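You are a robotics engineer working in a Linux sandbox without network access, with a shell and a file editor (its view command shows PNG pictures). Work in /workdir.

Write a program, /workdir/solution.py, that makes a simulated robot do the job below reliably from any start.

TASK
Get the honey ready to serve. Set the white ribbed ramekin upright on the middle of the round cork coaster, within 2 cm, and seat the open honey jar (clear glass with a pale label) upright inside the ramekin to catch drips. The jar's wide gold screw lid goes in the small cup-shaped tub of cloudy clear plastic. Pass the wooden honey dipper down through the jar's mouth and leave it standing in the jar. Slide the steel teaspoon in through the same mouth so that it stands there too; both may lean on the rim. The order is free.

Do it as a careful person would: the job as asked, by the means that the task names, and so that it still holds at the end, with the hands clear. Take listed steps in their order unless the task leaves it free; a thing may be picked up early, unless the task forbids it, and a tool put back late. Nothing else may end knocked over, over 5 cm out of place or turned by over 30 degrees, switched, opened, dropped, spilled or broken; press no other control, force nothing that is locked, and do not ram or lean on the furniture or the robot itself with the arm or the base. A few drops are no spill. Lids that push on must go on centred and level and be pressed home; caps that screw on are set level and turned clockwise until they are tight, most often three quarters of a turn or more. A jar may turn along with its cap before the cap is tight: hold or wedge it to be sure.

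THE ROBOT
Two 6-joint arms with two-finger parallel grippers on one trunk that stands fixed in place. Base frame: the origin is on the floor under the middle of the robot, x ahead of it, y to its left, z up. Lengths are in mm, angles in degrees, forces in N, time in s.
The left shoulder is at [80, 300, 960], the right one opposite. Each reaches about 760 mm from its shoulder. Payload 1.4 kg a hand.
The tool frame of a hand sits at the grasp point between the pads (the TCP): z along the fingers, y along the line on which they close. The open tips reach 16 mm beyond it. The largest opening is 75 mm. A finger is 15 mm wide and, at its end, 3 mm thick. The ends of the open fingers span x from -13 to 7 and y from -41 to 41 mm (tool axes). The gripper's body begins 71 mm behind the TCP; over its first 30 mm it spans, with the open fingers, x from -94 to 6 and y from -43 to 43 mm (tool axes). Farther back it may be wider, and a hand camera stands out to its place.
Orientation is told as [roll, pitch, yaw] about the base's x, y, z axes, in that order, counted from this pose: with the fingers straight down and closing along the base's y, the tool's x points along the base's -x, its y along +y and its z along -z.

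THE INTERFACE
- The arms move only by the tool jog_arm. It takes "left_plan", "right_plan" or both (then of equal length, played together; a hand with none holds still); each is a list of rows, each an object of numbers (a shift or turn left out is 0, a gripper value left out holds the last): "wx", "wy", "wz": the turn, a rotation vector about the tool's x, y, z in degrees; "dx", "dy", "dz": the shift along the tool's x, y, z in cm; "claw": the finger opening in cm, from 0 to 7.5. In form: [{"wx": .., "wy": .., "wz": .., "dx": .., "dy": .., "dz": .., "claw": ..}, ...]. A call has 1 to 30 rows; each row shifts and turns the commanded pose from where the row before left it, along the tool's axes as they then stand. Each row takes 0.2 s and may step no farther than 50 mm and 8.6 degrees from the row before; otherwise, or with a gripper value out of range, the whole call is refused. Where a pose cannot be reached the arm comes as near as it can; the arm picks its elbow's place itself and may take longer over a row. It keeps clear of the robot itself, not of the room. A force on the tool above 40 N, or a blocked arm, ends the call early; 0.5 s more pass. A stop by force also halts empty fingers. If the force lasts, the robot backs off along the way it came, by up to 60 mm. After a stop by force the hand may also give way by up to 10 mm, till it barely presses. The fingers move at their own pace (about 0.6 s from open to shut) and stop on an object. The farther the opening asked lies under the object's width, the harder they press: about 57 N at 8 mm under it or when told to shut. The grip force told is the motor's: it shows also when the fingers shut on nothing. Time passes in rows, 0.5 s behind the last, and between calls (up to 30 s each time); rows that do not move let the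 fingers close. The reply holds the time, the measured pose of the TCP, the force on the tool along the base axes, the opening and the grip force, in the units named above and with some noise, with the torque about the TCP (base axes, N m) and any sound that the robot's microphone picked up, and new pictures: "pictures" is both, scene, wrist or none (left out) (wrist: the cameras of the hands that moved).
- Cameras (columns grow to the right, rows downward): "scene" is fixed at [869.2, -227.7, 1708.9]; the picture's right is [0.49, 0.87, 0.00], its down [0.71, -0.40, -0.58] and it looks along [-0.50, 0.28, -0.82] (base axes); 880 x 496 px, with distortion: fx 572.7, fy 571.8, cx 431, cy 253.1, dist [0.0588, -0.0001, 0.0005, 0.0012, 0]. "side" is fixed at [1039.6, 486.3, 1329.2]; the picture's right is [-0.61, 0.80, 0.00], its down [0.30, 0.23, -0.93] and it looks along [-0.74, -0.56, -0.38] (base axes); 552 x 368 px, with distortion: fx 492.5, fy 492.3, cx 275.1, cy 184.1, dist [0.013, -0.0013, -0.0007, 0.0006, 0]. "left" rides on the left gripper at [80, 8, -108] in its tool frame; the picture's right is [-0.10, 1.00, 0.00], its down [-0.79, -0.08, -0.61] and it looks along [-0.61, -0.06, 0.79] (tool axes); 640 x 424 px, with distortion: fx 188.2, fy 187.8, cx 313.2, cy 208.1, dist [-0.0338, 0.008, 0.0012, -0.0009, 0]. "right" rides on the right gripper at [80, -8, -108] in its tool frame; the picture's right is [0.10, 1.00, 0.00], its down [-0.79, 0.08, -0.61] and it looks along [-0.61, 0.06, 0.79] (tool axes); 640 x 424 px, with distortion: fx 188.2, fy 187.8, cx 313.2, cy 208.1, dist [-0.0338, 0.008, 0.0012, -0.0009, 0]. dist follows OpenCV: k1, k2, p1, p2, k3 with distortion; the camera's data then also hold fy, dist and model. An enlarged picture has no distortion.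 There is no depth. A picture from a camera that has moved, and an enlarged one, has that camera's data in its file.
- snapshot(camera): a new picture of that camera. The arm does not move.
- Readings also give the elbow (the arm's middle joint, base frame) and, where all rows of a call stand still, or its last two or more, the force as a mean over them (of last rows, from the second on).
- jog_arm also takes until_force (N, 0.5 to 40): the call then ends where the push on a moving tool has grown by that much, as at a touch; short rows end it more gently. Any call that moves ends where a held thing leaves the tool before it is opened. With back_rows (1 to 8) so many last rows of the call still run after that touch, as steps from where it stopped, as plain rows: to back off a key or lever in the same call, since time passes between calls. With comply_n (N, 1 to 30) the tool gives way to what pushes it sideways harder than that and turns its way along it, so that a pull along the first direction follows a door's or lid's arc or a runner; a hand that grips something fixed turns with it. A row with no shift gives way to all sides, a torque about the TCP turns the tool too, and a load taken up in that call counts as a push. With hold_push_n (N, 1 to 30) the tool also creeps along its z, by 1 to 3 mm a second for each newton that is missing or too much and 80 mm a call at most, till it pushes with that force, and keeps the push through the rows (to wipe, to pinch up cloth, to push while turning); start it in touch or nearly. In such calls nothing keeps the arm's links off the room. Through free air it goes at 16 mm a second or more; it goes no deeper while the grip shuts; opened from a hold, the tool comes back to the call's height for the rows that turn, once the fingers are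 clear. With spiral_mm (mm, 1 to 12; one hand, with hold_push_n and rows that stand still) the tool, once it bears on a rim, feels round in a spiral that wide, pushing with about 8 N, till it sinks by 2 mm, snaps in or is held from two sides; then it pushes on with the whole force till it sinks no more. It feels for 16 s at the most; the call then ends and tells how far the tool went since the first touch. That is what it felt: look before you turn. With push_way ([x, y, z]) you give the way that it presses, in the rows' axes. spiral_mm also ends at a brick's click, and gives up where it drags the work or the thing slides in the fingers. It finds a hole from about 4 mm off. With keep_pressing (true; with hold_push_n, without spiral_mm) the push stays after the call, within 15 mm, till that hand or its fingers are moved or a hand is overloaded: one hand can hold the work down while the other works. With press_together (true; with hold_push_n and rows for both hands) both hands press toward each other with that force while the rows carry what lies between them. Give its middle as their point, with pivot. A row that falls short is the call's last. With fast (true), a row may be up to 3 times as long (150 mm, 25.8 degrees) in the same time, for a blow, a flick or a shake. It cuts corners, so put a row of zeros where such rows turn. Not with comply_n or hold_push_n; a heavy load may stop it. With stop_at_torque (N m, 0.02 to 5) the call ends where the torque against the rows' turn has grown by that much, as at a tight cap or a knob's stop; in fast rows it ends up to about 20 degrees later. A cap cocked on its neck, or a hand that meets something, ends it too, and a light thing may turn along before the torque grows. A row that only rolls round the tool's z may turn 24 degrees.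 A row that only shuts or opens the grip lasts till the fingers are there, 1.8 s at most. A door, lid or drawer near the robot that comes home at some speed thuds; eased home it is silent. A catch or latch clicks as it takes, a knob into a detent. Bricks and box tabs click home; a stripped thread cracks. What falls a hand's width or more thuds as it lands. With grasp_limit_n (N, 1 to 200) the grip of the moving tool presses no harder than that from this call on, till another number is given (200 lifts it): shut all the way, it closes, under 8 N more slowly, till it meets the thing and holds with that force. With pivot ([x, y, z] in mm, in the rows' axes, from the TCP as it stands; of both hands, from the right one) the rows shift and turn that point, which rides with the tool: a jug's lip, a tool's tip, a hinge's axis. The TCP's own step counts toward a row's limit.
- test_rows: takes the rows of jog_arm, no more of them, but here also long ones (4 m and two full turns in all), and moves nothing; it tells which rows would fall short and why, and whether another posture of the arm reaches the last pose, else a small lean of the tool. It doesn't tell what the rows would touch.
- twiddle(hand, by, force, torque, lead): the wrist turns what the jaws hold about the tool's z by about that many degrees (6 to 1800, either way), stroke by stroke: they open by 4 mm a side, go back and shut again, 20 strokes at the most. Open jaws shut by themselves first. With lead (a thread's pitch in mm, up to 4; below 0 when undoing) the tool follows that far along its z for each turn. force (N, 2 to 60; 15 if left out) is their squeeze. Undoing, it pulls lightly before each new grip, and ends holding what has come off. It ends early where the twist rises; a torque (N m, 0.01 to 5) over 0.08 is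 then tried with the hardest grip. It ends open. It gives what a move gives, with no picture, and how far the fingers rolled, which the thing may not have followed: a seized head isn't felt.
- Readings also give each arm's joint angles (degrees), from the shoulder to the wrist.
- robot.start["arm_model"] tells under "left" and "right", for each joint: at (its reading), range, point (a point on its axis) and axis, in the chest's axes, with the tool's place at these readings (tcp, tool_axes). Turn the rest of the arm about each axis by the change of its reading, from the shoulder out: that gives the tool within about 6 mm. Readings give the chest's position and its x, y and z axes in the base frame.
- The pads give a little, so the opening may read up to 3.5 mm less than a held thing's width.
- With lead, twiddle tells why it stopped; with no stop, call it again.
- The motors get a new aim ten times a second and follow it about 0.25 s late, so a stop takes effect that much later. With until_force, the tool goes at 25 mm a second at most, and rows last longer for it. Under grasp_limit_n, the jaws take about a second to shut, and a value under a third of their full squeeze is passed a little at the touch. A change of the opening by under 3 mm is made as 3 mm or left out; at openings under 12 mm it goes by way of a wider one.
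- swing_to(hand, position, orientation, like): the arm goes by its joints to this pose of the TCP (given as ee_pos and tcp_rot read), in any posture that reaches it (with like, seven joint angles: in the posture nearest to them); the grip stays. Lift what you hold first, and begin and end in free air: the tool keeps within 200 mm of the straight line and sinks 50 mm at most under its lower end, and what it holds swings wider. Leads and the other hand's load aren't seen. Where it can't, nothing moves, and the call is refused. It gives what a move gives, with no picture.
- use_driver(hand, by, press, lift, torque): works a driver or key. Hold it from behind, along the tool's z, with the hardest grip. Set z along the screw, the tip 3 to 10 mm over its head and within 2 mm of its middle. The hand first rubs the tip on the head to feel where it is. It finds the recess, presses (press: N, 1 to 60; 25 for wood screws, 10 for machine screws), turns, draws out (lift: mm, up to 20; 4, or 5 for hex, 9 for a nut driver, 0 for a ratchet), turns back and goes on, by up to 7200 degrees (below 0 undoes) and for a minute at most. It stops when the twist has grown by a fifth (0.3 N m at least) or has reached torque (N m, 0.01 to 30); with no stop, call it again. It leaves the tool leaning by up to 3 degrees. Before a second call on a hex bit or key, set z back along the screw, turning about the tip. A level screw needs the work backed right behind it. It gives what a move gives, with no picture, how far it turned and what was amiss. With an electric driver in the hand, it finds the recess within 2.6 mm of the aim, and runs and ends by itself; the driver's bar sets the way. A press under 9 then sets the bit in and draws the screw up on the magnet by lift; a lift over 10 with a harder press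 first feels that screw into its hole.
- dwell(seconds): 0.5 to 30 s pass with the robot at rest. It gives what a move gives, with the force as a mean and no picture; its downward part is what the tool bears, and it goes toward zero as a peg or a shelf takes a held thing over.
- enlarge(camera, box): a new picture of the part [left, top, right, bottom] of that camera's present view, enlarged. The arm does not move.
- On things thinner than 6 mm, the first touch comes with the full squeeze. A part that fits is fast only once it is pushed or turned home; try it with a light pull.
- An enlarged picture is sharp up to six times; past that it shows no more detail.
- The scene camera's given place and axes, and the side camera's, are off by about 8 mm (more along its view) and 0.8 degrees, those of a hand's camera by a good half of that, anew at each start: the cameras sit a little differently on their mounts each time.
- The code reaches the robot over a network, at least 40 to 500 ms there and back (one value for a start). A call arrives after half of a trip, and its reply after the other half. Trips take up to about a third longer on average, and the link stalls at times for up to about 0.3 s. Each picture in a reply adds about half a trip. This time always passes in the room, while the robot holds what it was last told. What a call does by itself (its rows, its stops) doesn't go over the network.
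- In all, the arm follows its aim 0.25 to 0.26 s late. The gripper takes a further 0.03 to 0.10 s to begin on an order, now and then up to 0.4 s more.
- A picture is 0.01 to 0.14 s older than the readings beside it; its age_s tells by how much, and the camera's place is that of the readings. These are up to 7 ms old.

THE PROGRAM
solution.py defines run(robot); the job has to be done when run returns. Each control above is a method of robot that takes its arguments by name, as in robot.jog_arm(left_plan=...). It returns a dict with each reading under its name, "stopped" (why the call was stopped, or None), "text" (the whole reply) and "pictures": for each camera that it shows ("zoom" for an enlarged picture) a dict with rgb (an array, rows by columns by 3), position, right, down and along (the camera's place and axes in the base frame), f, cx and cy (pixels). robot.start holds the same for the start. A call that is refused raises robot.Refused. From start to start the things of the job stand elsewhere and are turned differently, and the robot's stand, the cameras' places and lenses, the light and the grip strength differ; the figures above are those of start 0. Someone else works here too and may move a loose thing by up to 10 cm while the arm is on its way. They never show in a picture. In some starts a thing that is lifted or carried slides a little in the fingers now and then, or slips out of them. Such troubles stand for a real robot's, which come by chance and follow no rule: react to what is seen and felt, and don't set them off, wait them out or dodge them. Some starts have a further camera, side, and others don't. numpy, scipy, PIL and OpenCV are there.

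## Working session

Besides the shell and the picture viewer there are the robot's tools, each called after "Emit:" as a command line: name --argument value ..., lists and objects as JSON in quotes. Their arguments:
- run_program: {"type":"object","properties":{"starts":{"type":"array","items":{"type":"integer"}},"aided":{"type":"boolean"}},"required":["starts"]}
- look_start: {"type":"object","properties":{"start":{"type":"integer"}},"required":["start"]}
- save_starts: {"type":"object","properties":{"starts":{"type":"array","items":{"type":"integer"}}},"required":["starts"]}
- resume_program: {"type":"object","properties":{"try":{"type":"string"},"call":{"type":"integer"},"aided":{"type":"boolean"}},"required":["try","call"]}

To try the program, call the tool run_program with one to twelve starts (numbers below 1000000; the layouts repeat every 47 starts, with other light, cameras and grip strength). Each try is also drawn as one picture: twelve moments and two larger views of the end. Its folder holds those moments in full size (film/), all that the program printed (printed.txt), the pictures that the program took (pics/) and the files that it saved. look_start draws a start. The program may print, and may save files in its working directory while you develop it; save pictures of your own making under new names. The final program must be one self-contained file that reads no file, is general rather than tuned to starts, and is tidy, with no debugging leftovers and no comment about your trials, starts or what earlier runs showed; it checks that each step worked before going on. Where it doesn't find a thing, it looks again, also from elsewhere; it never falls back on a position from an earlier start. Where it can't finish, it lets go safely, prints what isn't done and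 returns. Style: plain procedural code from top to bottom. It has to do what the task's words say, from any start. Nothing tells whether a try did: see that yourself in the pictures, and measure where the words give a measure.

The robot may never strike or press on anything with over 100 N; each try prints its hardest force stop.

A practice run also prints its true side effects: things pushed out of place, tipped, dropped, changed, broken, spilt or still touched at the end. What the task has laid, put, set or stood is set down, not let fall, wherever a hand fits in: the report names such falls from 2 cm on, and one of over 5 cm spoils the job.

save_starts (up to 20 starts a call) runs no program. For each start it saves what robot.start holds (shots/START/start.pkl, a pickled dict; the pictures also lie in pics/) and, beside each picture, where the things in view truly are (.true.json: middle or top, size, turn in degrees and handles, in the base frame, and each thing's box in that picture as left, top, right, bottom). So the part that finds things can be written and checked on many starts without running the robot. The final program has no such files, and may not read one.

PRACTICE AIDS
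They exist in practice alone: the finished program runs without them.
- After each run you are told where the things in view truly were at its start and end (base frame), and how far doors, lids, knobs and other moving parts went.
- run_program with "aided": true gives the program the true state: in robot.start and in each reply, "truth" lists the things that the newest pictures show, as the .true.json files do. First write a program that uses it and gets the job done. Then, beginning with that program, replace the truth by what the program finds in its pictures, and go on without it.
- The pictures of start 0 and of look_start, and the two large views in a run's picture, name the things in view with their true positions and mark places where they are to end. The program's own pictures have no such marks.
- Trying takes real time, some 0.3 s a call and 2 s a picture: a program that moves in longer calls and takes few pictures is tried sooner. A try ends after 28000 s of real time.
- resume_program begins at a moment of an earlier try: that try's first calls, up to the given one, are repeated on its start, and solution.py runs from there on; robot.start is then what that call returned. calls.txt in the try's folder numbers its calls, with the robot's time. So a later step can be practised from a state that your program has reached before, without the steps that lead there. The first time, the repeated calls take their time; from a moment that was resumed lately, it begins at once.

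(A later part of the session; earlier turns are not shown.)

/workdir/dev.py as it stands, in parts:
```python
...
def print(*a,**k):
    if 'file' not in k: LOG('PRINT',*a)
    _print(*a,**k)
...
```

Emit:
run_program --starts '[110,111,112,113,114,115,116,117,118,119,120,121]'

```text
start 110: the program ran to its end; ended at 493 s after 404 calls; force stops 0; side effects: none; picture: runs/037_start110/film.png
truly, at the start (base frame, mm): ramekin middle [600.0, -173.0, 923.0], turned 33.0 degrees; coaster middle [610.0, -40.0, 903.0], turned -90.0 degrees; honey jar middle [442.0, -4.0, 948.0], turned 128.0 degrees; lid middle [460.0, 110.0, 907.0], turned -90.0 degrees; clear plastic tub middle [594.0, 93.0, 936.0], turned 6.0 degrees; honey dipper middle [400.0, -150.0, 912.0], turned -108.0 degrees; honey jar top [442.0, -4.0, 904.0], turned 128.0 degrees; teaspoon middle [460.0, 331.0, 907.0], turned 52.0 degrees; parsley sprig middle [662.0, -378.0, 909.0], turned 94.0 degrees; parsley sprig middle [712.0, -335.0, 909.0], turned 86.0 degrees
truly, at the end (base frame, mm): ramekin middle [613.0, -41.0, 929.0], turned 45.0 degrees; coaster middle [610.0, -41.0, 903.0], turned -90.0 degrees; honey jar middle [610.0, -41.0, 962.0], turned 117.0 degrees; lid middle [594.0, 93.0, 917.0], turned -84.0 degrees; clear plastic tub middle [594.0, 93.0, 936.0], turned 5.0 degrees; honey dipper middle [604.0, -33.0, 985.0], turned -92.0 degrees; honey jar top [610.0, -41.0, 918.0], turned 117.0 degrees; teaspoon middle [604.0, -44.0, 980.0], turned -7.0 degrees

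start 111: the program ran to its end; ended at 416 s after 378 calls; force stops 0; side effects: none; picture: runs/037_start111/film.png
truly, at the start (base frame, mm): ramekin middle [548.0, -165.0, 923.0], turned 135.0 degrees; coaster middle [610.0, 30.0, 903.0], turned -7.0 degrees; honey jar middle [475.0, -30.0, 948.0], turned -87.0 degrees; lid middle [460.0, 110.0, 907.0], turned -90.0 degrees; clear plastic tub middle [581.0, 229.0, 936.0], turned 149.0 degrees; honey dipper middle [453.0, -259.0, 912.0], turned 174.0 degrees; honey jar top [475.0, -30.0, 904.0], turned -87.0 degrees; teaspoon middle [491.0, 355.0, 907.0], turned 2.0 degrees; parsley sprig middle [662.0, -378.0, 909.0], turned 94.0 degrees; parsley sprig middle [712.0, -335.0, 909.0], turned 86.0 degrees
truly, at the end (base frame, mm): ramekin middle [612.0, 27.0, 929.0], turned 179.0 degrees; coaster middle [612.0, 31.0, 903.0], turned -7.0 degrees; honey jar middle [615.0, 26.0, 962.0], turned -77.0 degrees; lid middle [581.0, 230.0, 911.0], turned -84.0 degrees; clear plastic tub middle [581.0, 230.0, 936.0], turned 148.0 degrees; honey dipper middle [607.0, 36.0, 981.0], turned -106.0 degrees; honey jar top [615.0, 26.0, 918.0], turned -77.0 degrees; teaspoon middle [608.0, 23.0, 980.0], turned -19.0 degrees

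start 112: the program ran to its end; ended at 878 s after 545 calls; force stops 0; side effects: none; picture: runs/037_start112/film.png
truly, at the start (base frame, mm): ramekin middle [606.0, -205.0, 923.0], turned -138.0 degrees; coaster middle [605.0, -35.0, 903.0], turned 108.0 degrees; honey jar middle [457.0, -16.0, 948.0], turned -7.0 degrees; lid middle [460.0, 110.0, 907.0], turned -90.0 degrees; clear plastic tub middle [583.0, 182.0, 936.0], turned -40.0 degrees; honey dipper middle [482.0, -172.0, 912.0], turned 93.0 degrees; honey jar top [457.0, -16.0, 904.0], turned -7.0 degrees; teaspoon middle [580.0, 315.0, 907.0], turned 134.0 degrees; parsley sprig middle [662.0, -378.0, 909.0], turned 94.0 degrees; parsley sprig middle [712.0, -335.0, 909.0], turned 86.0 degrees
truly, at the end (base frame, mm): ramekin middle [612.0, -35.0, 929.0], turned -142.0 degrees; coaster middle [605.0, -35.0, 903.0], turned 108.0 degrees; honey jar middle [615.0, -36.0, 962.0], turned -19.0 degrees; lid middle [583.0, 182.0, 916.0], turned -78.0 degrees; clear plastic tub middle [583.0, 182.0, 936.0], turned -40.0 degrees; honey dipper middle [626.0, -32.0, 983.0], turned -85.0 degrees; honey jar top [615.0, -36.0, 918.0], turned -19.0 degrees; teaspoon middle [604.0, -36.0, 984.0], turned 41.0 degrees
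Trying again: the right arm stopped: stopped in row 16 (right hand): the held thing left the tool; the commanded pose is now the measured one.
Trying again: the right arm stopped: stopped in row 8 (right hand): the held thing left the tool; the commanded pose is now the measured one.

start 113: the program ran to its end; ended at 381 s after 362 calls; force stops 0; side effects: none; picture: runs/037_start113/film.png
truly, at the start (base frame, mm): ramekin middle [565.0, -215.0, 923.0], turned 36.0 degrees; coaster middle [595.0, -65.0, 903.0], turned 125.0 degrees; honey jar middle [461.0, -40.0, 948.0], turned 169.0 degrees; lid middle [460.0, 110.0, 907.0], turned -90.0 degrees; clear plastic tub middle [603.0, 197.0, 936.0], turned 55.0 degrees; honey dipper middle [468.0, -259.0, 912.0], turned 85.0 degrees; honey jar top [461.0, -40.0, 904.0], turned 169.0 degrees; teaspoon middle [609.0, 309.0, 907.0], turned -16.0 degrees; parsley sprig middle [662.0, -378.0, 909.0], turned 94.0 degrees; parsley sprig middle [712.0, -335.0, 909.0], turned 86.0 degrees
truly, at the end (base frame, mm): ramekin middle [598.0, -64.0, 929.0], turned 52.0 degrees; coaster middle [595.0, -65.0, 903.0], turned 125.0 degrees; honey jar middle [601.0, -64.0, 962.0], turned 165.0 degrees; lid middle [603.0, 197.0, 911.0], turned -72.0 degrees; clear plastic tub middle [603.0, 197.0, 936.0], turned 55.0 degrees; honey dipper middle [602.0, -70.0, 980.0], turned 93.0 degrees; honey jar top [601.0, -64.0, 918.0], turned 165.0 degrees; teaspoon middle [592.0, -75.0, 984.0], turned 8.0 degrees

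start 114: the program ran to its end; ended at 508 s after 488 calls; force stops 0; side effects: none; picture: runs/037_start114/film.png
truly, at the start (base frame, mm): ramekin middle [580.0, -155.0, 923.0], turned 44.0 degrees; coaster middle [614.0, -20.0, 903.0], turned -94.0 degrees; honey jar middle [496.0, -24.0, 948.0], turned 140.0 degrees; lid middle [460.0, 110.0, 907.0], turned -90.0 degrees; clear plastic tub middle [578.0, 216.0, 936.0], turned 120.0 degrees; honey dipper middle [464.0, -230.0, 912.0], turned 113.0 degrees; honey jar top [496.0, -24.0, 904.0], turned 140.0 degrees; teaspoon middle [546.0, 347.0, 907.0], turned -142.0 degrees; parsley sprig middle [662.0, -378.0, 909.0], turned 94.0 degrees; parsley sprig middle [712.0, -335.0, 909.0], turned 86.0 degrees
truly, at the end (base frame, mm): ramekin middle [613.0, -23.0, 929.0], turned 39.0 degrees; coaster middle [614.0, -20.0, 903.0], turned -94.0 degrees; honey jar middle [615.0, -25.0, 962.0], turned 134.0 degrees; lid middle [578.0, 216.0, 916.0], turned -71.0 degrees; clear plastic tub middle [578.0, 216.0, 936.0], turned 120.0 degrees; honey dipper middle [612.0, -16.0, 985.0], turned -111.0 degrees; honey jar top [615.0, -25.0, 918.0], turned 134.0 degrees; teaspoon middle [608.0, -25.0, 979.0], turned -34.0 degrees
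Trying again: the spoon is no longer where it was.
Trying again: the spoon is not in the fingers.

start 115: the program ran to its end; ended at 592 s after 539 calls; force stops 0; side effects: none; picture: runs/037_start115/film.png
truly, at the start (base frame, mm): ramekin middle [637.0, -191.0, 923.0], turned -178.0 degrees; coaster middle [686.0, -67.0, 903.0], turned 109.0 degrees; honey jar middle [515.0, -8.0, 948.0], turned 89.0 degrees; lid middle [560.0, 110.0, 907.0], turned -90.0 degrees; clear plastic tub middle [708.0, 96.0, 936.0], turned -180.0 degrees; honey dipper middle [594.0, -58.0, 912.0], turned -90.0 degrees; honey jar top [515.0, -8.0, 904.0], turned 89.0 degrees; teaspoon middle [692.0, 249.0, 907.0], turned 57.0 degrees; parsley sprig middle [762.0, -378.0, 909.0], turned 94.0 degrees; parsley sprig middle [812.0, -335.0, 909.0], turned 86.0 degrees
truly, at the end (base frame, mm): ramekin middle [686.0, -68.0, 929.0], turned 175.0 degrees; coaster middle [686.0, -67.0, 903.0], turned 109.0 degrees; honey jar middle [686.0, -65.0, 962.0], turned 77.0 degrees; lid middle [708.0, 96.0, 920.0], turned -93.0 degrees; clear plastic tub middle [708.0, 96.0, 936.0], turned -179.0 degrees; honey dipper middle [692.0, -70.0, 980.0], turned 107.0 degrees; honey jar top [686.0, -65.0, 918.0], turned 77.0 degrees; teaspoon middle [676.0, -72.0, 983.0], turned -6.0 degrees

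start 116: the program ran to its end; ended at 479 s after 385 calls; force stops 0; side effects: none; picture: runs/037_start116/film.png
truly, at the start (base frame, mm): ramekin middle [563.0, -153.0, 923.0], turned 136.0 degrees; coaster middle [580.0, -1.0, 903.0], turned -94.0 degrees; honey jar middle [453.0, 49.0, 948.0], turned 103.0 degrees; lid middle [460.0, 160.0, 907.0], turned -90.0 degrees; clear plastic tub middle [627.0, 119.0, 936.0], turned 83.0 degrees; honey dipper middle [419.0, -100.0, 912.0], turned -58.0 degrees; honey jar top [453.0, 49.0, 904.0], turned 103.0 degrees; teaspoon middle [578.0, 321.0, 907.0], turned 146.0 degrees; parsley sprig middle [662.0, -328.0, 909.0], turned 94.0 degrees; parsley sprig middle [712.0, -285.0, 909.0], turned 86.0 degrees
truly, at the end (base frame, mm): ramekin middle [584.0, -1.0, 929.0], turned 144.0 degrees; coaster middle [580.0, -1.0, 903.0], turned -94.0 degrees; honey jar middle [587.0, 0.0, 962.0], turned 91.0 degrees; lid middle [627.0, 119.0, 915.0], turned -91.0 degrees; clear plastic tub middle [627.0, 119.0, 936.0], turned 83.0 degrees; honey dipper middle [587.0, 5.0, 981.0], turned -66.0 degrees; honey jar top [587.0, 0.0, 918.0], turned 91.0 degrees; teaspoon middle [591.0, -1.0, 980.0], turned -170.0 degrees
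Trying again: the jar is not in the fingers.

start 117: the program ran to its end; ended at 554 s after 425 calls; force stops 0; side effects: none; picture: runs/037_start117/film.png
truly, at the start (base frame, mm): ramekin middle [593.0, -157.0, 923.0], turned -162.0 degrees; coaster middle [623.0, -28.0, 903.0], turned 88.0 degrees; honey jar middle [467.0, -2.0, 948.0], turned 104.0 degrees; lid middle [460.0, 110.0, 907.0], turned -90.0 degrees; clear plastic tub middle [597.0, 173.0, 936.0], turned -18.0 degrees; honey dipper middle [399.0, -195.0, 912.0], turned 88.0 degrees; honey jar top [467.0, -2.0, 904.0], turned 104.0 degrees; teaspoon middle [603.0, 319.0, 907.0], turned -83.0 degrees; parsley sprig middle [662.0, -378.0, 909.0], turned 94.0 degrees; parsley sprig middle [712.0, -335.0, 909.0], turned 86.0 degrees
truly, at the end (base frame, mm): ramekin middle [625.0, -26.0, 929.0], turned -164.0 degrees; coaster middle [623.0, -28.0, 903.0], turned 88.0 degrees; honey jar middle [627.0, -26.0, 962.0], turned 93.0 degrees; lid middle [597.0, 173.0, 911.0], turned -72.0 degrees; clear plastic tub middle [597.0, 173.0, 936.0], turned -19.0 degrees; honey dipper middle [630.0, -17.0, 986.0], turned -108.0 degrees; honey jar top [627.0, -26.0, 918.0], turned 93.0 degrees; teaspoon middle [620.0, -28.0, 981.0], turned -33.0 degrees

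start 118: the program ran to its end; ended at 497 s after 476 calls; force stops 0; side effects: none; picture: runs/037_start118/film.png
truly, at the start (base frame, mm): ramekin middle [536.0, -196.0, 923.0], turned -70.0 degrees; coaster middle [576.0, -55.0, 903.0], turned -76.0 degrees; honey jar middle [446.0, -19.0, 948.0], turned -107.0 degrees; lid middle [460.0, 110.0, 907.0], turned -90.0 degrees; clear plastic tub middle [581.0, 74.0, 936.0], turned 3.0 degrees; honey dipper middle [412.0, -211.0, 912.0], turned 118.0 degrees; honey jar top [446.0, -19.0, 904.0], turned -107.0 degrees; teaspoon middle [614.0, 195.0, 907.0], turned 94.0 degrees; parsley sprig middle [662.0, -378.0, 909.0], turned 94.0 degrees; parsley sprig middle [712.0, -335.0, 909.0], turned 86.0 degrees
truly, at the end (base frame, mm): ramekin middle [578.0, -55.0, 929.0], turned -72.0 degrees; coaster middle [577.0, -55.0, 903.0], turned -76.0 degrees; honey jar middle [579.0, -53.0, 962.0], turned -119.0 degrees; lid middle [581.0, 74.0, 911.0], turned -101.0 degrees; clear plastic tub middle [581.0, 74.0, 936.0], turned 4.0 degrees; honey dipper middle [574.0, -43.0, 985.0], turned -98.0 degrees; honey jar top [579.0, -53.0, 918.0], turned -119.0 degrees; teaspoon middle [573.0, -53.0, 979.0], turned -8.0 degrees
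Trying again: the ramekin is no longer where it was.
Trying again: the right arm stopped: stopped in row 4 (right hand): the held thing left the tool; the commanded pose is now the measured one.

start 119: the program ran to its end; ended at 516 s after 447 calls; force stops 0; side effects: none; picture: runs/037_start119/film.png
truly, at the start (base frame, mm): ramekin middle [618.0, -242.0, 923.0], turned -17.0 degrees; coaster middle [593.0, -92.0, 903.0], turned 161.0 degrees; honey jar middle [420.0, -67.0, 948.0], turned -173.0 degrees; lid middle [460.0, 60.0, 907.0], turned -90.0 degrees; clear plastic tub middle [573.0, 45.0, 936.0], turned -139.0 degrees; honey dipper middle [410.0, -280.0, 912.0], turned 69.0 degrees; honey jar top [420.0, -67.0, 904.0], turned -173.0 degrees; teaspoon middle [423.0, 217.0, 907.0], turned 139.0 degrees; parsley sprig middle [662.0, -428.0, 909.0], turned 94.0 degrees; parsley sprig middle [712.0, -385.0, 909.0], turned 86.0 degrees
truly, at the end (base frame, mm): ramekin middle [595.0, -92.0, 929.0], turned -3.0 degrees; coaster middle [593.0, -92.0, 903.0], turned 161.0 degrees; honey jar middle [598.0, -93.0, 962.0], turned -179.0 degrees; lid middle [573.0, 45.0, 911.0], turned -87.0 degrees; clear plastic tub middle [573.0, 45.0, 936.0], turned -138.0 degrees; honey dipper middle [605.0, -96.0, 984.0], turned -151.0 degrees; honey jar top [598.0, -93.0, 918.0], turned -179.0 degrees; teaspoon middle [598.0, -97.0, 980.0], turned 87.0 degrees
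Trying again: the right arm stopped: stopped in row 1 (right hand): the held thing left the tool; the commanded pose is now the measured one.
Trying again: the right arm stopped: stopped in row 16 (right hand): the held thing left the tool; the commanded pose is now the measured one.

start 120: the program ran to its end; ended at 750 s after 681 calls; force stops 0; side effects: none; picture: runs/037_start120/film.png
truly, at the start (base frame, mm): ramekin middle [635.0, -176.0, 923.0], turned -162.0 degrees; coaster middle [691.0, 72.0, 903.0], turned 78.0 degrees; honey jar middle [519.0, -1.0, 948.0], turned 8.0 degrees; lid middle [560.0, 110.0, 907.0], turned -90.0 degrees; clear plastic tub middle [726.0, 244.0, 936.0], turned 82.0 degrees; honey dipper middle [514.0, -241.0, 912.0], turned 72.0 degrees; honey jar top [519.0, -1.0, 904.0], turned 8.0 degrees; teaspoon middle [522.0, 287.0, 907.0], turned 86.0 degrees; parsley sprig middle [762.0, -378.0, 909.0], turned 94.0 degrees; parsley sprig middle [812.0, -335.0, 909.0], turned 86.0 degrees
truly, at the end (base frame, mm): ramekin middle [690.0, 73.0, 929.0], turned -110.0 degrees; coaster middle [691.0, 72.0, 903.0], turned 78.0 degrees; honey jar middle [693.0, 73.0, 962.0], turned 26.0 degrees; lid middle [726.0, 244.0, 911.0], turned -69.0 degrees; clear plastic tub middle [726.0, 244.0, 936.0], turned 83.0 degrees; honey dipper middle [692.0, 82.0, 984.0], turned -127.0 degrees; honey jar top [693.0, 73.0, 918.0], turned 26.0 degrees; teaspoon middle [699.0, 69.0, 981.0], turned 92.0 degrees
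Trying again: the right arm stopped: stopped in row 1 (right hand): the held thing left the tool; the commanded pose is now the measured one.
Trying again: the spoon cannot be brought to its place as it is held.

start 121: the program ran to its end; ended at 567 s after 421 calls; force stops 0; side effects: none; picture: runs/037_start121/film.png
truly, at the start (base frame, mm): ramekin middle [631.0, -199.0, 923.0], turned 25.0 degrees; coaster middle [598.0, -51.0, 903.0], turned 62.0 degrees; honey jar middle [458.0, -10.0, 948.0], turned -20.0 degrees; lid middle [460.0, 110.0, 907.0], turned -90.0 degrees; clear plastic tub middle [585.0, 185.0, 936.0], turned -111.0 degrees; honey dipper middle [462.0, -140.0, 912.0], turned 107.0 degrees; honey jar top [458.0, -10.0, 904.0], turned -20.0 degrees; teaspoon middle [428.0, 207.0, 907.0], turned -7.0 degrees; parsley sprig middle [662.0, -378.0, 909.0], turned 94.0 degrees; parsley sprig middle [712.0, -335.0, 909.0], turned 86.0 degrees
truly, at the end (base frame, mm): ramekin middle [600.0, -46.0, 929.0], turned 19.0 degrees; coaster middle [598.0, -51.0, 903.0], turned 62.0 degrees; honey jar middle [603.0, -48.0, 962.0], turned -32.0 degrees; lid middle [585.0, 184.0, 911.0], turned -88.0 degrees; clear plastic tub middle [585.0, 184.0, 936.0], turned -110.0 degrees; honey dipper middle [612.0, -47.0, 985.0], turned -128.0 degrees; honey jar top [603.0, -48.0, 918.0], turned -32.0 degrees; teaspoon middle [606.0, -50.0, 980.0], turned 158.0 degrees
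```

```bash
cd /workdir; ls runs/037_start112/film; python - <<'E'
import numpy as np
R={110:((613,-41),(610,-41)),111:((612,27),(612,31)),112:((612,-35),(605,-35)),113:((598,-64),(595,-65)),114:((613,-23),(614,-20)),115:((686,-68),(686,-67)),116:((584,-1),(580,-1)),117:((625,-26),(623,-28)),118:((578,-55),(577,-55)),119:((595,-92),(593,-92)),120:((690,73),(691,72)),121:((600,-46),(598,-51))}
print({k:round(float(np.hypot(*np.subtract(*v))),1) for k,v in R.items()})
E
```

```text
00_0s.png
01_47s.png
02_69s.png
03_107s.png
04_155s.png
05_221s.png
06_277s.png
07_391s.png
08_540s.png
09_703s.png
10_782s.png
11_878s.png
{110: 3.0, 111: 4.0, 112: 7.0, 113: 3.2, 114: 3.2, 115: 1.0, 116: 4.0, 117: 2.8, 118: 1.0, 119: 2.0, 120: 1.4, 121: 5.4}
```

View /workdir/runs/037_start112/film.png

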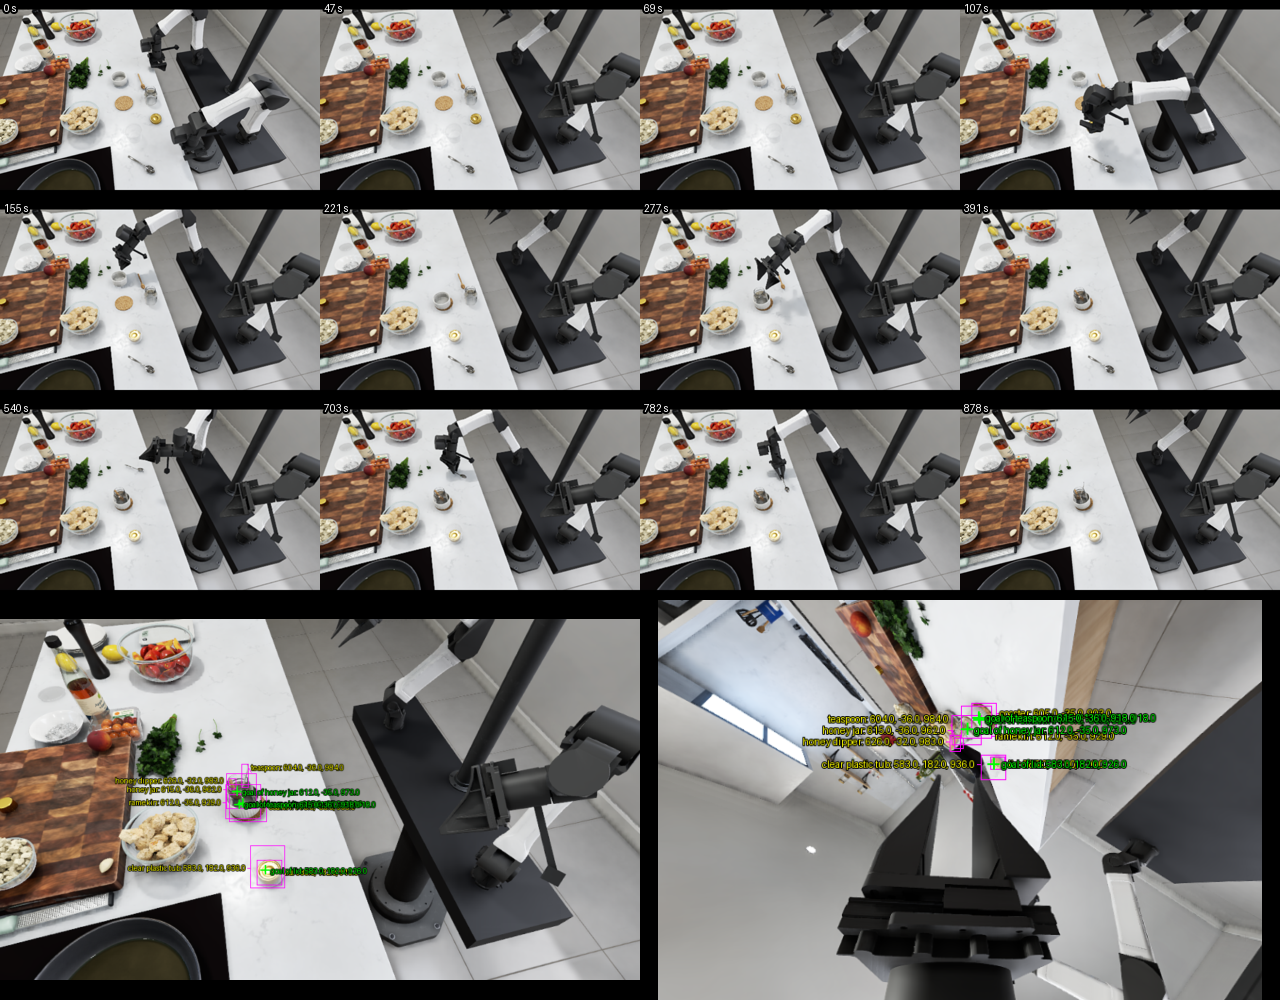

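Emit:
run_program --starts '[122,123,124,125,126,127,128,129,130,131,132,133]'

```text
start 122: the program ran to its end; ended at 556 s after 427 calls; force stops 0; side effects: none; picture: runs/038_start122/film.png
truly, at the start (base frame, mm): ramekin middle [623.0, -166.0, 923.0], turned -122.0 degrees; coaster middle [595.0, -7.0, 903.0], turned 6.0 degrees; honey jar middle [433.0, -11.0, 948.0], turned 117.0 degrees; lid middle [460.0, 110.0, 907.0], turned -90.0 degrees; clear plastic tub middle [568.0, 119.0, 936.0], turned 110.0 degrees; honey dipper middle [419.0, -145.0, 912.0], turned 50.0 degrees; honey jar top [433.0, -11.0, 904.0], turned 117.0 degrees; teaspoon middle [540.0, 213.0, 907.0], turned 10.0 degrees; parsley sprig middle [662.0, -378.0, 909.0], turned 94.0 degrees; parsley sprig middle [712.0, -335.0, 909.0], turned 86.0 degrees
truly, at the end (base frame, mm): ramekin middle [595.0, -8.0, 929.0], turned -107.0 degrees; coaster middle [595.0, -7.0, 903.0], turned 6.0 degrees; honey jar middle [596.0, -10.0, 962.0], turned 129.0 degrees; lid middle [568.0, 119.0, 911.0], turned -96.0 degrees; clear plastic tub middle [568.0, 119.0, 936.0], turned 110.0 degrees; honey dipper middle [589.0, 0.0, 985.0], turned -85.0 degrees; honey jar top [596.0, -10.0, 918.0], turned 129.0 degrees; teaspoon middle [589.0, -11.0, 979.0], turned -11.0 degrees

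start 123: the program ran to its end; ended at 630 s after 530 calls; force stops 0; side effects: none; picture: runs/038_start123/film.png
truly, at the start (base frame, mm): ramekin middle [595.0, -249.0, 923.0], turned -156.0 degrees; coaster middle [604.0, -29.0, 903.0], turned -16.0 degrees; honey jar middle [443.0, -36.0, 948.0], turned 94.0 degrees; lid middle [460.0, 60.0, 907.0], turned -90.0 degrees; clear plastic tub middle [619.0, 147.0, 936.0], turned -15.0 degrees; honey dipper middle [534.0, -129.0, 912.0], turned -7.0 degrees; honey jar top [443.0, -36.0, 904.0], turned 94.0 degrees; teaspoon middle [497.0, 333.0, 907.0], turned -114.0 degrees; parsley sprig middle [662.0, -428.0, 909.0], turned 94.0 degrees; parsley sprig middle [712.0, -385.0, 909.0], turned 86.0 degrees
truly, at the end (base frame, mm): ramekin middle [608.0, -29.0, 929.0], turned -139.0 degrees; coaster middle [604.0, -29.0, 903.0], turned -16.0 degrees; honey jar middle [612.0, -29.0, 962.0], turned 82.0 degrees; lid middle [619.0, 147.0, 911.0], turned -67.0 degrees; clear plastic tub middle [619.0, 147.0, 936.0], turned -15.0 degrees; honey dipper middle [611.0, -24.0, 981.0], turned -63.0 degrees; honey jar top [612.0, -29.0, 918.0], turned 82.0 degrees; teaspoon middle [616.0, -30.0, 980.0], turned -164.0 degrees
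Trying again: the dipper has moved.
Trying again: the right arm stopped: stopped in row 17 (right hand): the held thing left the tool; the commanded pose is now the measured one.

start 124: the program ran to its end; ended at 619 s after 463 calls; force stops 0; side effects: none; picture: runs/038_start124/film.png
truly, at the start (base frame, mm): ramekin middle [548.0, -186.0, 923.0], turned 27.0 degrees; coaster middle [603.0, 36.0, 903.0], turned -176.0 degrees; honey jar middle [465.0, 4.0, 948.0], turned 3.0 degrees; lid middle [460.0, 110.0, 907.0], turned -90.0 degrees; clear plastic tub middle [591.0, 242.0, 936.0], turned 60.0 degrees; honey dipper middle [429.0, -141.0, 912.0], turned 107.0 degrees; honey jar top [465.0, 4.0, 904.0], turned 3.0 degrees; teaspoon middle [462.0, 230.0, 907.0], turned 117.0 degrees; parsley sprig middle [662.0, -378.0, 909.0], turned 94.0 degrees; parsley sprig middle [712.0, -335.0, 909.0], turned 86.0 degrees
truly, at the end (base frame, mm): ramekin middle [602.0, 36.0, 929.0], turned -44.0 degrees; coaster middle [603.0, 36.0, 903.0], turned -176.0 degrees; honey jar middle [605.0, 36.0, 962.0], turned 14.0 degrees; lid middle [591.0, 242.0, 911.0], turned -69.0 degrees; clear plastic tub middle [591.0, 243.0, 936.0], turned 59.0 degrees; honey dipper middle [594.0, 42.0, 984.0], turned -24.0 degrees; honey jar top [604.0, 36.0, 918.0], turned 14.0 degrees; teaspoon middle [609.0, 35.0, 980.0], turned -149.0 degrees
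Trying again: the right arm stopped: stopped in row 10 (right hand): the held thing left the tool; the commanded pose is now the measured one.
Trying again: the right arm stopped: stopped in row 4 (right hand): the held thing left the tool; the commanded pose is now the measured one.

start 125: the program ran to its end; ended at 483 s after 374 calls; force stops 0; side effects: none; picture: runs/038_start125/film.png
truly, at the start (base frame, mm): ramekin middle [615.0, -267.0, 923.0], turned -36.0 degrees; coaster middle [580.0, -69.0, 903.0], turned -91.0 degrees; honey jar middle [418.0, -60.0, 948.0], turned 76.0 degrees; lid middle [460.0, 60.0, 907.0], turned -90.0 degrees; clear plastic tub middle [616.0, 166.0, 936.0], turned 25.0 degrees; honey dipper middle [414.0, -306.0, 912.0], turned -65.0 degrees; honey jar top [418.0, -60.0, 904.0], turned 76.0 degrees; teaspoon middle [505.0, 313.0, 907.0], turned -103.0 degrees; parsley sprig middle [662.0, -428.0, 909.0], turned 94.0 degrees; parsley sprig middle [712.0, -385.0, 909.0], turned 86.0 degrees
truly, at the end (base frame, mm): ramekin middle [585.0, -67.0, 929.0], turned -18.0 degrees; coaster middle [580.0, -69.0, 903.0], turned -91.0 degrees; honey jar middle [588.0, -67.0, 962.0], turned 65.0 degrees; lid middle [616.0, 166.0, 911.0], turned -74.0 degrees; clear plastic tub middle [616.0, 166.0, 936.0], turned 25.0 degrees; honey dipper middle [586.0, -59.0, 984.0], turned -104.0 degrees; honey jar top [588.0, -67.0, 918.0], turned 65.0 degrees; teaspoon middle [583.0, -74.0, 980.0], turned 13.0 degrees

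start 126: the program ran to its end; ended at 460 s after 436 calls; force stops 0; side effects: none; picture: runs/038_start126/film.png
truly, at the start (base frame, mm): ramekin middle [624.0, -161.0, 923.0], turned 87.0 degrees; coaster middle [583.0, -33.0, 903.0], turned 172.0 degrees; honey jar middle [461.0, 17.0, 948.0], turned -165.0 degrees; lid middle [460.0, 110.0, 907.0], turned -90.0 degrees; clear plastic tub middle [628.0, 164.0, 936.0], turned -179.0 degrees; honey dipper middle [462.0, -293.0, 912.0], turned -4.0 degrees; honey jar top [461.0, 17.0, 904.0], turned -165.0 degrees; teaspoon middle [582.0, 301.0, 907.0], turned 33.0 degrees; parsley sprig middle [662.0, -378.0, 909.0], turned 94.0 degrees; parsley sprig middle [712.0, -335.0, 909.0], turned 86.0 degrees
truly, at the end (base frame, mm): ramekin middle [584.0, -35.0, 929.0], turned 91.0 degrees; coaster middle [583.0, -33.0, 903.0], turned 172.0 degrees; honey jar middle [586.0, -36.0, 962.0], turned -176.0 degrees; lid middle [628.0, 164.0, 911.0], turned -77.0 degrees; clear plastic tub middle [628.0, 164.0, 936.0], turned -179.0 degrees; honey dipper middle [577.0, -28.0, 985.0], turned -76.0 degrees; honey jar top [586.0, -36.0, 918.0], turned -176.0 degrees; teaspoon middle [580.0, -37.0, 979.0], turned -7.0 degrees
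Trying again: the ramekin is no longer where it was.

start 127: the program ran to its end; ended at 421 s after 365 calls; force stops 0; side effects: none; picture: runs/038_start127/film.png
truly, at the start (base frame, mm): ramekin middle [623.0, -180.0, 923.0], turned -133.0 degrees; coaster middle [629.0, -24.0, 903.0], turned 136.0 degrees; honey jar middle [494.0, -71.0, 948.0], turned -149.0 degrees; lid middle [460.0, 110.0, 907.0], turned -90.0 degrees; clear plastic tub middle [555.0, 106.0, 936.0], turned -170.0 degrees; honey dipper middle [442.0, -183.0, 912.0], turned 163.0 degrees; honey jar top [494.0, -71.0, 904.0], turned -149.0 degrees; teaspoon middle [466.0, 261.0, 907.0], turned 106.0 degrees; parsley sprig middle [662.0, -378.0, 909.0], turned 94.0 degrees; parsley sprig middle [712.0, -335.0, 909.0], turned 86.0 degrees
truly, at the end (base frame, mm): ramekin middle [630.0, -27.0, 929.0], turned -106.0 degrees; coaster middle [630.0, -25.0, 903.0], turned 136.0 degrees; honey jar middle [633.0, -28.0, 962.0], turned -149.0 degrees; lid middle [556.0, 106.0, 915.0], turned -85.0 degrees; clear plastic tub middle [556.0, 106.0, 936.0], turned -170.0 degrees; honey dipper middle [629.0, -19.0, 985.0], turned -104.0 degrees; honey jar top [633.0, -28.0, 918.0], turned -149.0 degrees; teaspoon middle [626.0, -30.0, 979.0], turned -20.0 degrees

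start 128: the program ran to its end; ended at 450 s after 382 calls; force stops 0; side effects: none; picture: runs/038_start128/film.png
truly, at the start (base frame, mm): ramekin middle [603.0, -162.0, 923.0], turned 177.0 degrees; coaster middle [576.0, -31.0, 903.0], turned 133.0 degrees; honey jar middle [431.0, 6.0, 948.0], turned -13.0 degrees; lid middle [460.0, 110.0, 907.0], turned -90.0 degrees; clear plastic tub middle [615.0, 128.0, 936.0], turned 133.0 degrees; honey dipper middle [479.0, -199.0, 912.0], turned 103.0 degrees; honey jar top [431.0, 6.0, 904.0], turned -13.0 degrees; teaspoon middle [448.0, 233.0, 907.0], turned -20.0 degrees; parsley sprig middle [662.0, -378.0, 909.0], turned 94.0 degrees; parsley sprig middle [712.0, -335.0, 909.0], turned 86.0 degrees
truly, at the end (base frame, mm): ramekin middle [576.0, -31.0, 929.0], turned 174.0 degrees; coaster middle [576.0, -31.0, 903.0], turned 133.0 degrees; honey jar middle [579.0, -32.0, 962.0], turned -9.0 degrees; lid middle [615.0, 128.0, 917.0], turned -87.0 degrees; clear plastic tub middle [615.0, 128.0, 936.0], turned 133.0 degrees; honey dipper middle [582.0, -28.0, 983.0], turned -98.0 degrees; honey jar top [579.0, -32.0, 918.0], turned -9.0 degrees; teaspoon middle [581.0, -34.0, 980.0], turned 139.0 degrees
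Trying again: the ramekin has moved.

start 129: the program ran to its end; ended at 529 s after 484 calls; force stops 0; side effects: none; picture: runs/038_start129/film.png
truly, at the start (base frame, mm): ramekin middle [566.0, -204.0, 923.0], turned -36.0 degrees; coaster middle [618.0, -66.0, 903.0], turned 93.0 degrees; honey jar middle [436.0, 10.0, 948.0], turned 2.0 degrees; lid middle [460.0, 110.0, 907.0], turned -90.0 degrees; clear plastic tub middle [614.0, 137.0, 936.0], turned -171.0 degrees; honey dipper middle [438.0, -146.0, 912.0], turned 91.0 degrees; honey jar top [436.0, 10.0, 904.0], turned 2.0 degrees; teaspoon middle [426.0, 289.0, 907.0], turned -109.0 degrees; parsley sprig middle [662.0, -378.0, 909.0], turned 94.0 degrees; parsley sprig middle [712.0, -335.0, 909.0], turned 86.0 degrees
truly, at the end (base frame, mm): ramekin middle [626.0, -64.0, 929.0], turned -38.0 degrees; coaster middle [619.0, -66.0, 903.0], turned 92.0 degrees; honey jar middle [629.0, -64.0, 962.0], turned -21.0 degrees; lid middle [614.0, 137.0, 911.0], turned -96.0 degrees; clear plastic tub middle [614.0, 137.0, 936.0], turned -171.0 degrees; honey dipper middle [632.0, -53.0, 983.0], turned -95.0 degrees; honey jar top [629.0, -64.0, 918.0], turned -21.0 degrees; teaspoon middle [624.0, -59.0, 981.0], turned -101.0 degrees
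Trying again: the spoon is not in the fingers.
Not done: the spoon is not seen in its place at the jar.

start 130: the program ran to its end; ended at 420 s after 398 calls; force stops 0; side effects: none; picture: runs/038_start130/film.png
truly, at the start (base frame, mm): ramekin middle [631.0, -197.0, 923.0], turned -51.0 degrees; coaster middle [573.0, 75.0, 903.0], turned 83.0 degrees; honey jar middle [498.0, -81.0, 948.0], turned 86.0 degrees; lid middle [460.0, 110.0, 907.0], turned -90.0 degrees; clear plastic tub middle [600.0, 245.0, 936.0], turned 147.0 degrees; honey dipper middle [444.0, -168.0, 912.0], turned 178.0 degrees; honey jar top [498.0, -81.0, 904.0], turned 86.0 degrees; teaspoon middle [443.0, 359.0, 907.0], turned 121.0 degrees; parsley sprig middle [662.0, -378.0, 909.0], turned 94.0 degrees; parsley sprig middle [712.0, -335.0, 909.0], turned 86.0 degrees
truly, at the end (base frame, mm): ramekin middle [573.0, 71.0, 929.0], turned -13.0 degrees; coaster middle [573.0, 75.0, 903.0], turned 84.0 degrees; honey jar middle [572.0, 70.0, 962.0], turned 148.0 degrees; lid middle [600.0, 245.0, 916.0], turned -73.0 degrees; clear plastic tub middle [600.0, 245.0, 936.0], turned 147.0 degrees; honey dipper middle [576.0, 74.0, 983.0], turned -101.0 degrees; honey jar top [572.0, 70.0, 918.0], turned 148.0 degrees; teaspoon middle [575.0, 67.0, 980.0], turned 154.0 degrees
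Trying again: the left arm stopped: stopped in row 6 (left hand): the held thing left the tool; the commanded pose is now the measured one.

start 131: the program ran to its end; ended at 526 s after 373 calls; force stops 0; side effects: none; picture: runs/038_start131/film.png
truly, at the start (base frame, mm): ramekin middle [615.0, -208.0, 923.0], turned 100.0 degrees; coaster middle [618.0, -56.0, 903.0], turned 117.0 degrees; honey jar middle [421.0, -54.0, 948.0], turned 160.0 degrees; lid middle [460.0, 60.0, 907.0], turned -90.0 degrees; clear plastic tub middle [627.0, 143.0, 936.0], turned 87.0 degrees; honey dipper middle [443.0, -234.0, 912.0], turned 121.0 degrees; honey jar top [421.0, -54.0, 904.0], turned 160.0 degrees; teaspoon middle [436.0, 145.0, 907.0], turned 15.0 degrees; parsley sprig middle [662.0, -428.0, 909.0], turned 94.0 degrees; parsley sprig middle [712.0, -385.0, 909.0], turned 86.0 degrees
truly, at the end (base frame, mm): ramekin middle [621.0, -56.0, 929.0], turned 105.0 degrees; coaster middle [618.0, -56.0, 903.0], turned 117.0 degrees; honey jar middle [623.0, -54.0, 962.0], turned 148.0 degrees; lid middle [627.0, 143.0, 911.0], turned -68.0 degrees; clear plastic tub middle [627.0, 143.0, 936.0], turned 87.0 degrees; honey dipper middle [621.0, -45.0, 985.0], turned -121.0 degrees; honey jar top [623.0, -54.0, 918.0], turned 148.0 degrees; teaspoon middle [617.0, -58.0, 980.0], turned 2.0 degrees

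start 132: the program ran to its end; ended at 501 s after 378 calls; force stops 0; side effects: none; picture: runs/038_start132/film.png
truly, at the start (base frame, mm): ramekin middle [552.0, -255.0, 923.0], turned 127.0 degrees; coaster middle [578.0, -68.0, 903.0], turned 82.0 degrees; honey jar middle [445.0, -63.0, 948.0], turned -100.0 degrees; lid middle [460.0, 60.0, 907.0], turned -90.0 degrees; clear plastic tub middle [543.0, 41.0, 936.0], turned -175.0 degrees; honey dipper middle [404.0, -262.0, 912.0], turned -94.0 degrees; honey jar top [445.0, -63.0, 904.0], turned -100.0 degrees; teaspoon middle [460.0, 215.0, 907.0], turned 159.0 degrees; parsley sprig middle [662.0, -428.0, 909.0], turned 94.0 degrees; parsley sprig middle [712.0, -385.0, 909.0], turned 86.0 degrees
truly, at the end (base frame, mm): ramekin middle [581.0, -69.0, 929.0], turned 139.0 degrees; coaster middle [578.0, -68.0, 903.0], turned 82.0 degrees; honey jar middle [583.0, -69.0, 962.0], turned -106.0 degrees; lid middle [543.0, 41.0, 911.0], turned -94.0 degrees; clear plastic tub middle [543.0, 41.0, 936.0], turned -175.0 degrees; honey dipper middle [589.0, -65.0, 985.0], turned -111.0 degrees; honey jar top [583.0, -69.0, 918.0], turned -106.0 degrees; teaspoon middle [586.0, -68.0, 980.0], turned 174.0 degrees

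start 133: the program ran to its end; ended at 498 s after 400 calls; force stops 0; side effects: none; picture: runs/038_start133/film.png
truly, at the start (base frame, mm): ramekin middle [612.0, -199.0, 923.0], turned -50.0 degrees; coaster middle [614.0, -9.0, 903.0], turned 164.0 degrees; honey jar middle [450.0, 0.0, 948.0], turned -76.0 degrees; lid middle [460.0, 110.0, 907.0], turned -90.0 degrees; clear plastic tub middle [555.0, 150.0, 936.0], turned -174.0 degrees; honey dipper middle [432.0, -293.0, 912.0], turned -149.0 degrees; honey jar top [450.0, 0.0, 904.0], turned -76.0 degrees; teaspoon middle [498.0, 302.0, 907.0], turned -46.0 degrees; parsley sprig middle [662.0, -378.0, 909.0], turned 94.0 degrees; parsley sprig middle [712.0, -335.0, 909.0], turned 86.0 degrees
truly, at the end (base frame, mm): ramekin middle [613.0, -8.0, 929.0], turned -26.0 degrees; coaster middle [614.0, -9.0, 903.0], turned 164.0 degrees; honey jar middle [615.0, -8.0, 962.0], turned -87.0 degrees; lid middle [556.0, 150.0, 916.0], turned -84.0 degrees; clear plastic tub middle [555.0, 150.0, 936.0], turned -174.0 degrees; honey dipper middle [609.0, 5.0, 984.0], turned -93.0 degrees; honey jar top [615.0, -8.0, 918.0], turned -87.0 degrees; teaspoon middle [608.0, -7.0, 979.0], turned -33.0 degrees
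Trying again: the dipper has moved.
```

```bash
cd /workdir; for f in $(grep -l 'spoon is not in the fingers' runs/0[23]*/log.txt); do echo == $f; grep -B12 -m1 'spoon is not in the fingers' $f | grep 'in_hand\|fingers\|touch \|STOP\|SOUND' | cut -c1-170; done | tail -40; ls runs/038_start129/film; ls runs/038_start129/pics | tail -80 | head -50 | tr '\n' ' '
```

```text
== runs/027_start18/log.txt
[487  705]  touch 7 at 2.52 miss [ 0.3 -0.  -2.5] F [ 3.3 -2.   6.3]
[488  706]  fingers 14 -> 13.9 1.0
[490  709]  touch 2 at 1.35 miss [ 2.7 -0.6 -1.4] F [ 2.7 -2.9 10.4]
[491  710]  fingers 0 -> 7.5 39.4
[493  712]  in_hand 0.86 change [ 3.5 -1.1  2.6  3.3 -0.6 -9.5] err [-3.3 -1.4 -2.2] tilt 89.6 14 w 7.5
[496  726] PRINT Trying again: the spoon is not in the fingers.
== runs/036_start109/log.txt
[389  496]  in_hand 0.72 change [-1.9  0.8 -3.5  0.6  0.6  5.8] err [10.5 -3.2  1.9] tilt 166.75 102 w 7.2
[417  527]  touch 17 at -1.24 miss [-0.7 -0.4  1.2] F [-0.5  0.2  2.3]
[417  527] PRINT Trying again: the spoon is not in the fingers.
00_0s.png
01_26s.png
02_56s.png
03_81s.png
04_106s.png
05_131s.png
06_173s.png
07_218s.png
08_269s.png
09_339s.png
10_444s.png
11_529s.png
480_zoom.json 480_zoom.png 481_zoom.json 481_zoom.png 482_zoom.json 482_zoom.png 483_zoom.json 483_zoom.png 484_zoom.json 484_zoom.png 487_zoom.json 487_zoom.png 488_zoom.json 488_zoom.png 489_zoom.json 489_zoom.png 490_zoom.json 490_zoom.png 491_zoom.json 491_zoom.png 492_zoom.json 492_zoom.png 494_zoom.json 494_zoom.png 495_zoom.json 495_zoom.png 496_zoom.json 496_zoom.png 497_zoom.json 497_zoom.png 498_zoom.json 498_zoom.png 499_zoom.json 499_zoom.png 503_zoom.json 503_zoom.png 504_zoom.json 504_zoom.png 505_zoom.json 505_zoom.png 506_zoom.json 506_zoom.png 507_zoom.json 507_zoom.png 508_zoom.json 508_zoom.png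 510_zoom.json 510_zoom.png 511_zoom.json 511_zoom.png 
```

View /workdir/runs/038_start129/film.png

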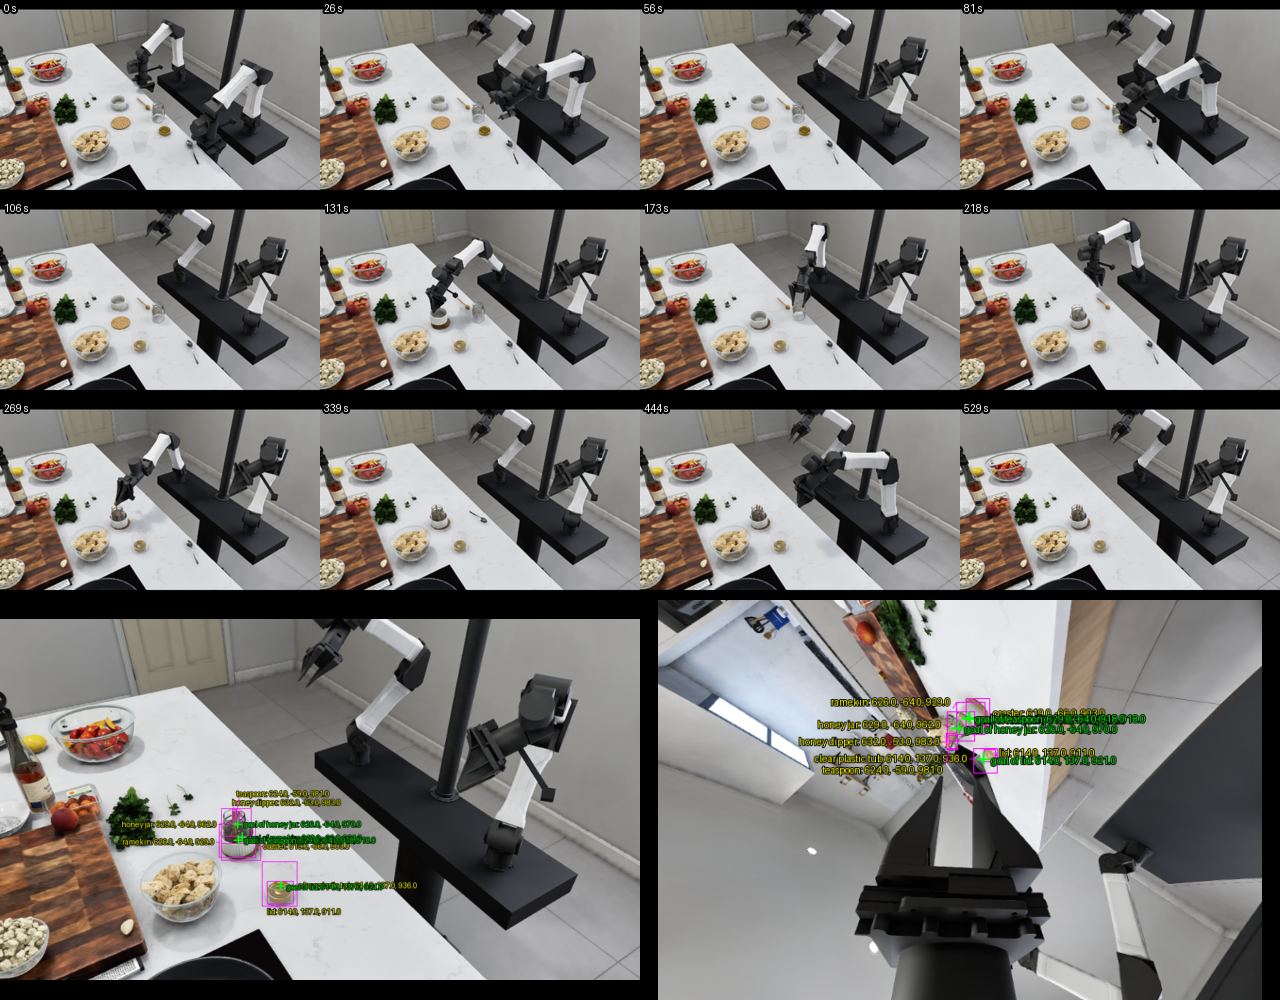

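```bash
cd /workdir && awk '{printf "%s:%s:%s ", $1,$2,substr($4,1,3)} END{print ""}' runs/038_start129/calls.txt | tr ' ' '\n' | sed -n '305,372p' | tr '\n' ' '; ls runs/038_start129/pics | grep png | awk -F_ '$1>305 && $1<385' | tr '\n' ' '
```

```text
305:351.7:jog 306:353.8:jog 307:354.6:jog 308:354.8:enl 309:356.5:jog 310:357.3:jog 311:358.4:jog 312:359.4:jog 313:360.3:jog 314:361.3:jog 315:362.2:jog 316:363.0:jog 317:364.1:jog 318:365.3:jog 319:366.2:jog 320:367.0:jog 321:368.2:jog 322:369.9:jog 323:370.0:enl 324:377.9:jog 325:381.1:jog 326:382.0:jog 327:384.1:jog 328:389.9:jog 329:390.8:swi 330:390.9:enl 331:391.2:enl 332:391.4:enl 333:391.8:enl 334:392.0:enl 335:392.3:enl 336:392.9:enl 337:393.4:enl 338:393.7:enl 339:394.0:enl 340:395.0:enl 341:395.4:enl 342:395.7:enl 343:396.1:enl 344:396.4:enl 345:396.7:enl 346:397.1:enl 347:397.5:enl 348:397.8:enl 349:401.9:jog 350:402.1:enl 351:402.7:enl 352:403.0:enl 353:403.3:enl 354:403.6:enl 355:406.3:jog 356:406.4:enl 357:407.1:enl 358:411.6:jog 359:411.8:enl 360:412.4:enl 361:412.7:enl 362:413.0:enl 363:413.3:enl 364:413.6:enl 365:416.8:jog 366:417.6:swi 367:420.9:jog 368:421.0:enl 369:421.8:enl 370:422.1:enl 371:422.4:enl 372:422.7:enl 331_zoom.png 332_zoom.png 333_zoom.png 334_zoom.png 335_zoom.png 336_zoom.png 337_zoom.png 338_zoom.png 339_zoom.png 340_zoom.png 341_zoom.png 346_zoom.png 362_zoom.png 370_zoom.png 371_zoom.png 372_zoom.png 373_zoom.png 374_zoom.png 375_zoom.png 376_zoom.png 377_zoom.png 378_zoom.png 379_zoom.png 380_zoom.png 381_zoom.png 382_zoom.png 383_zoom.png 384_zoom.png 
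```

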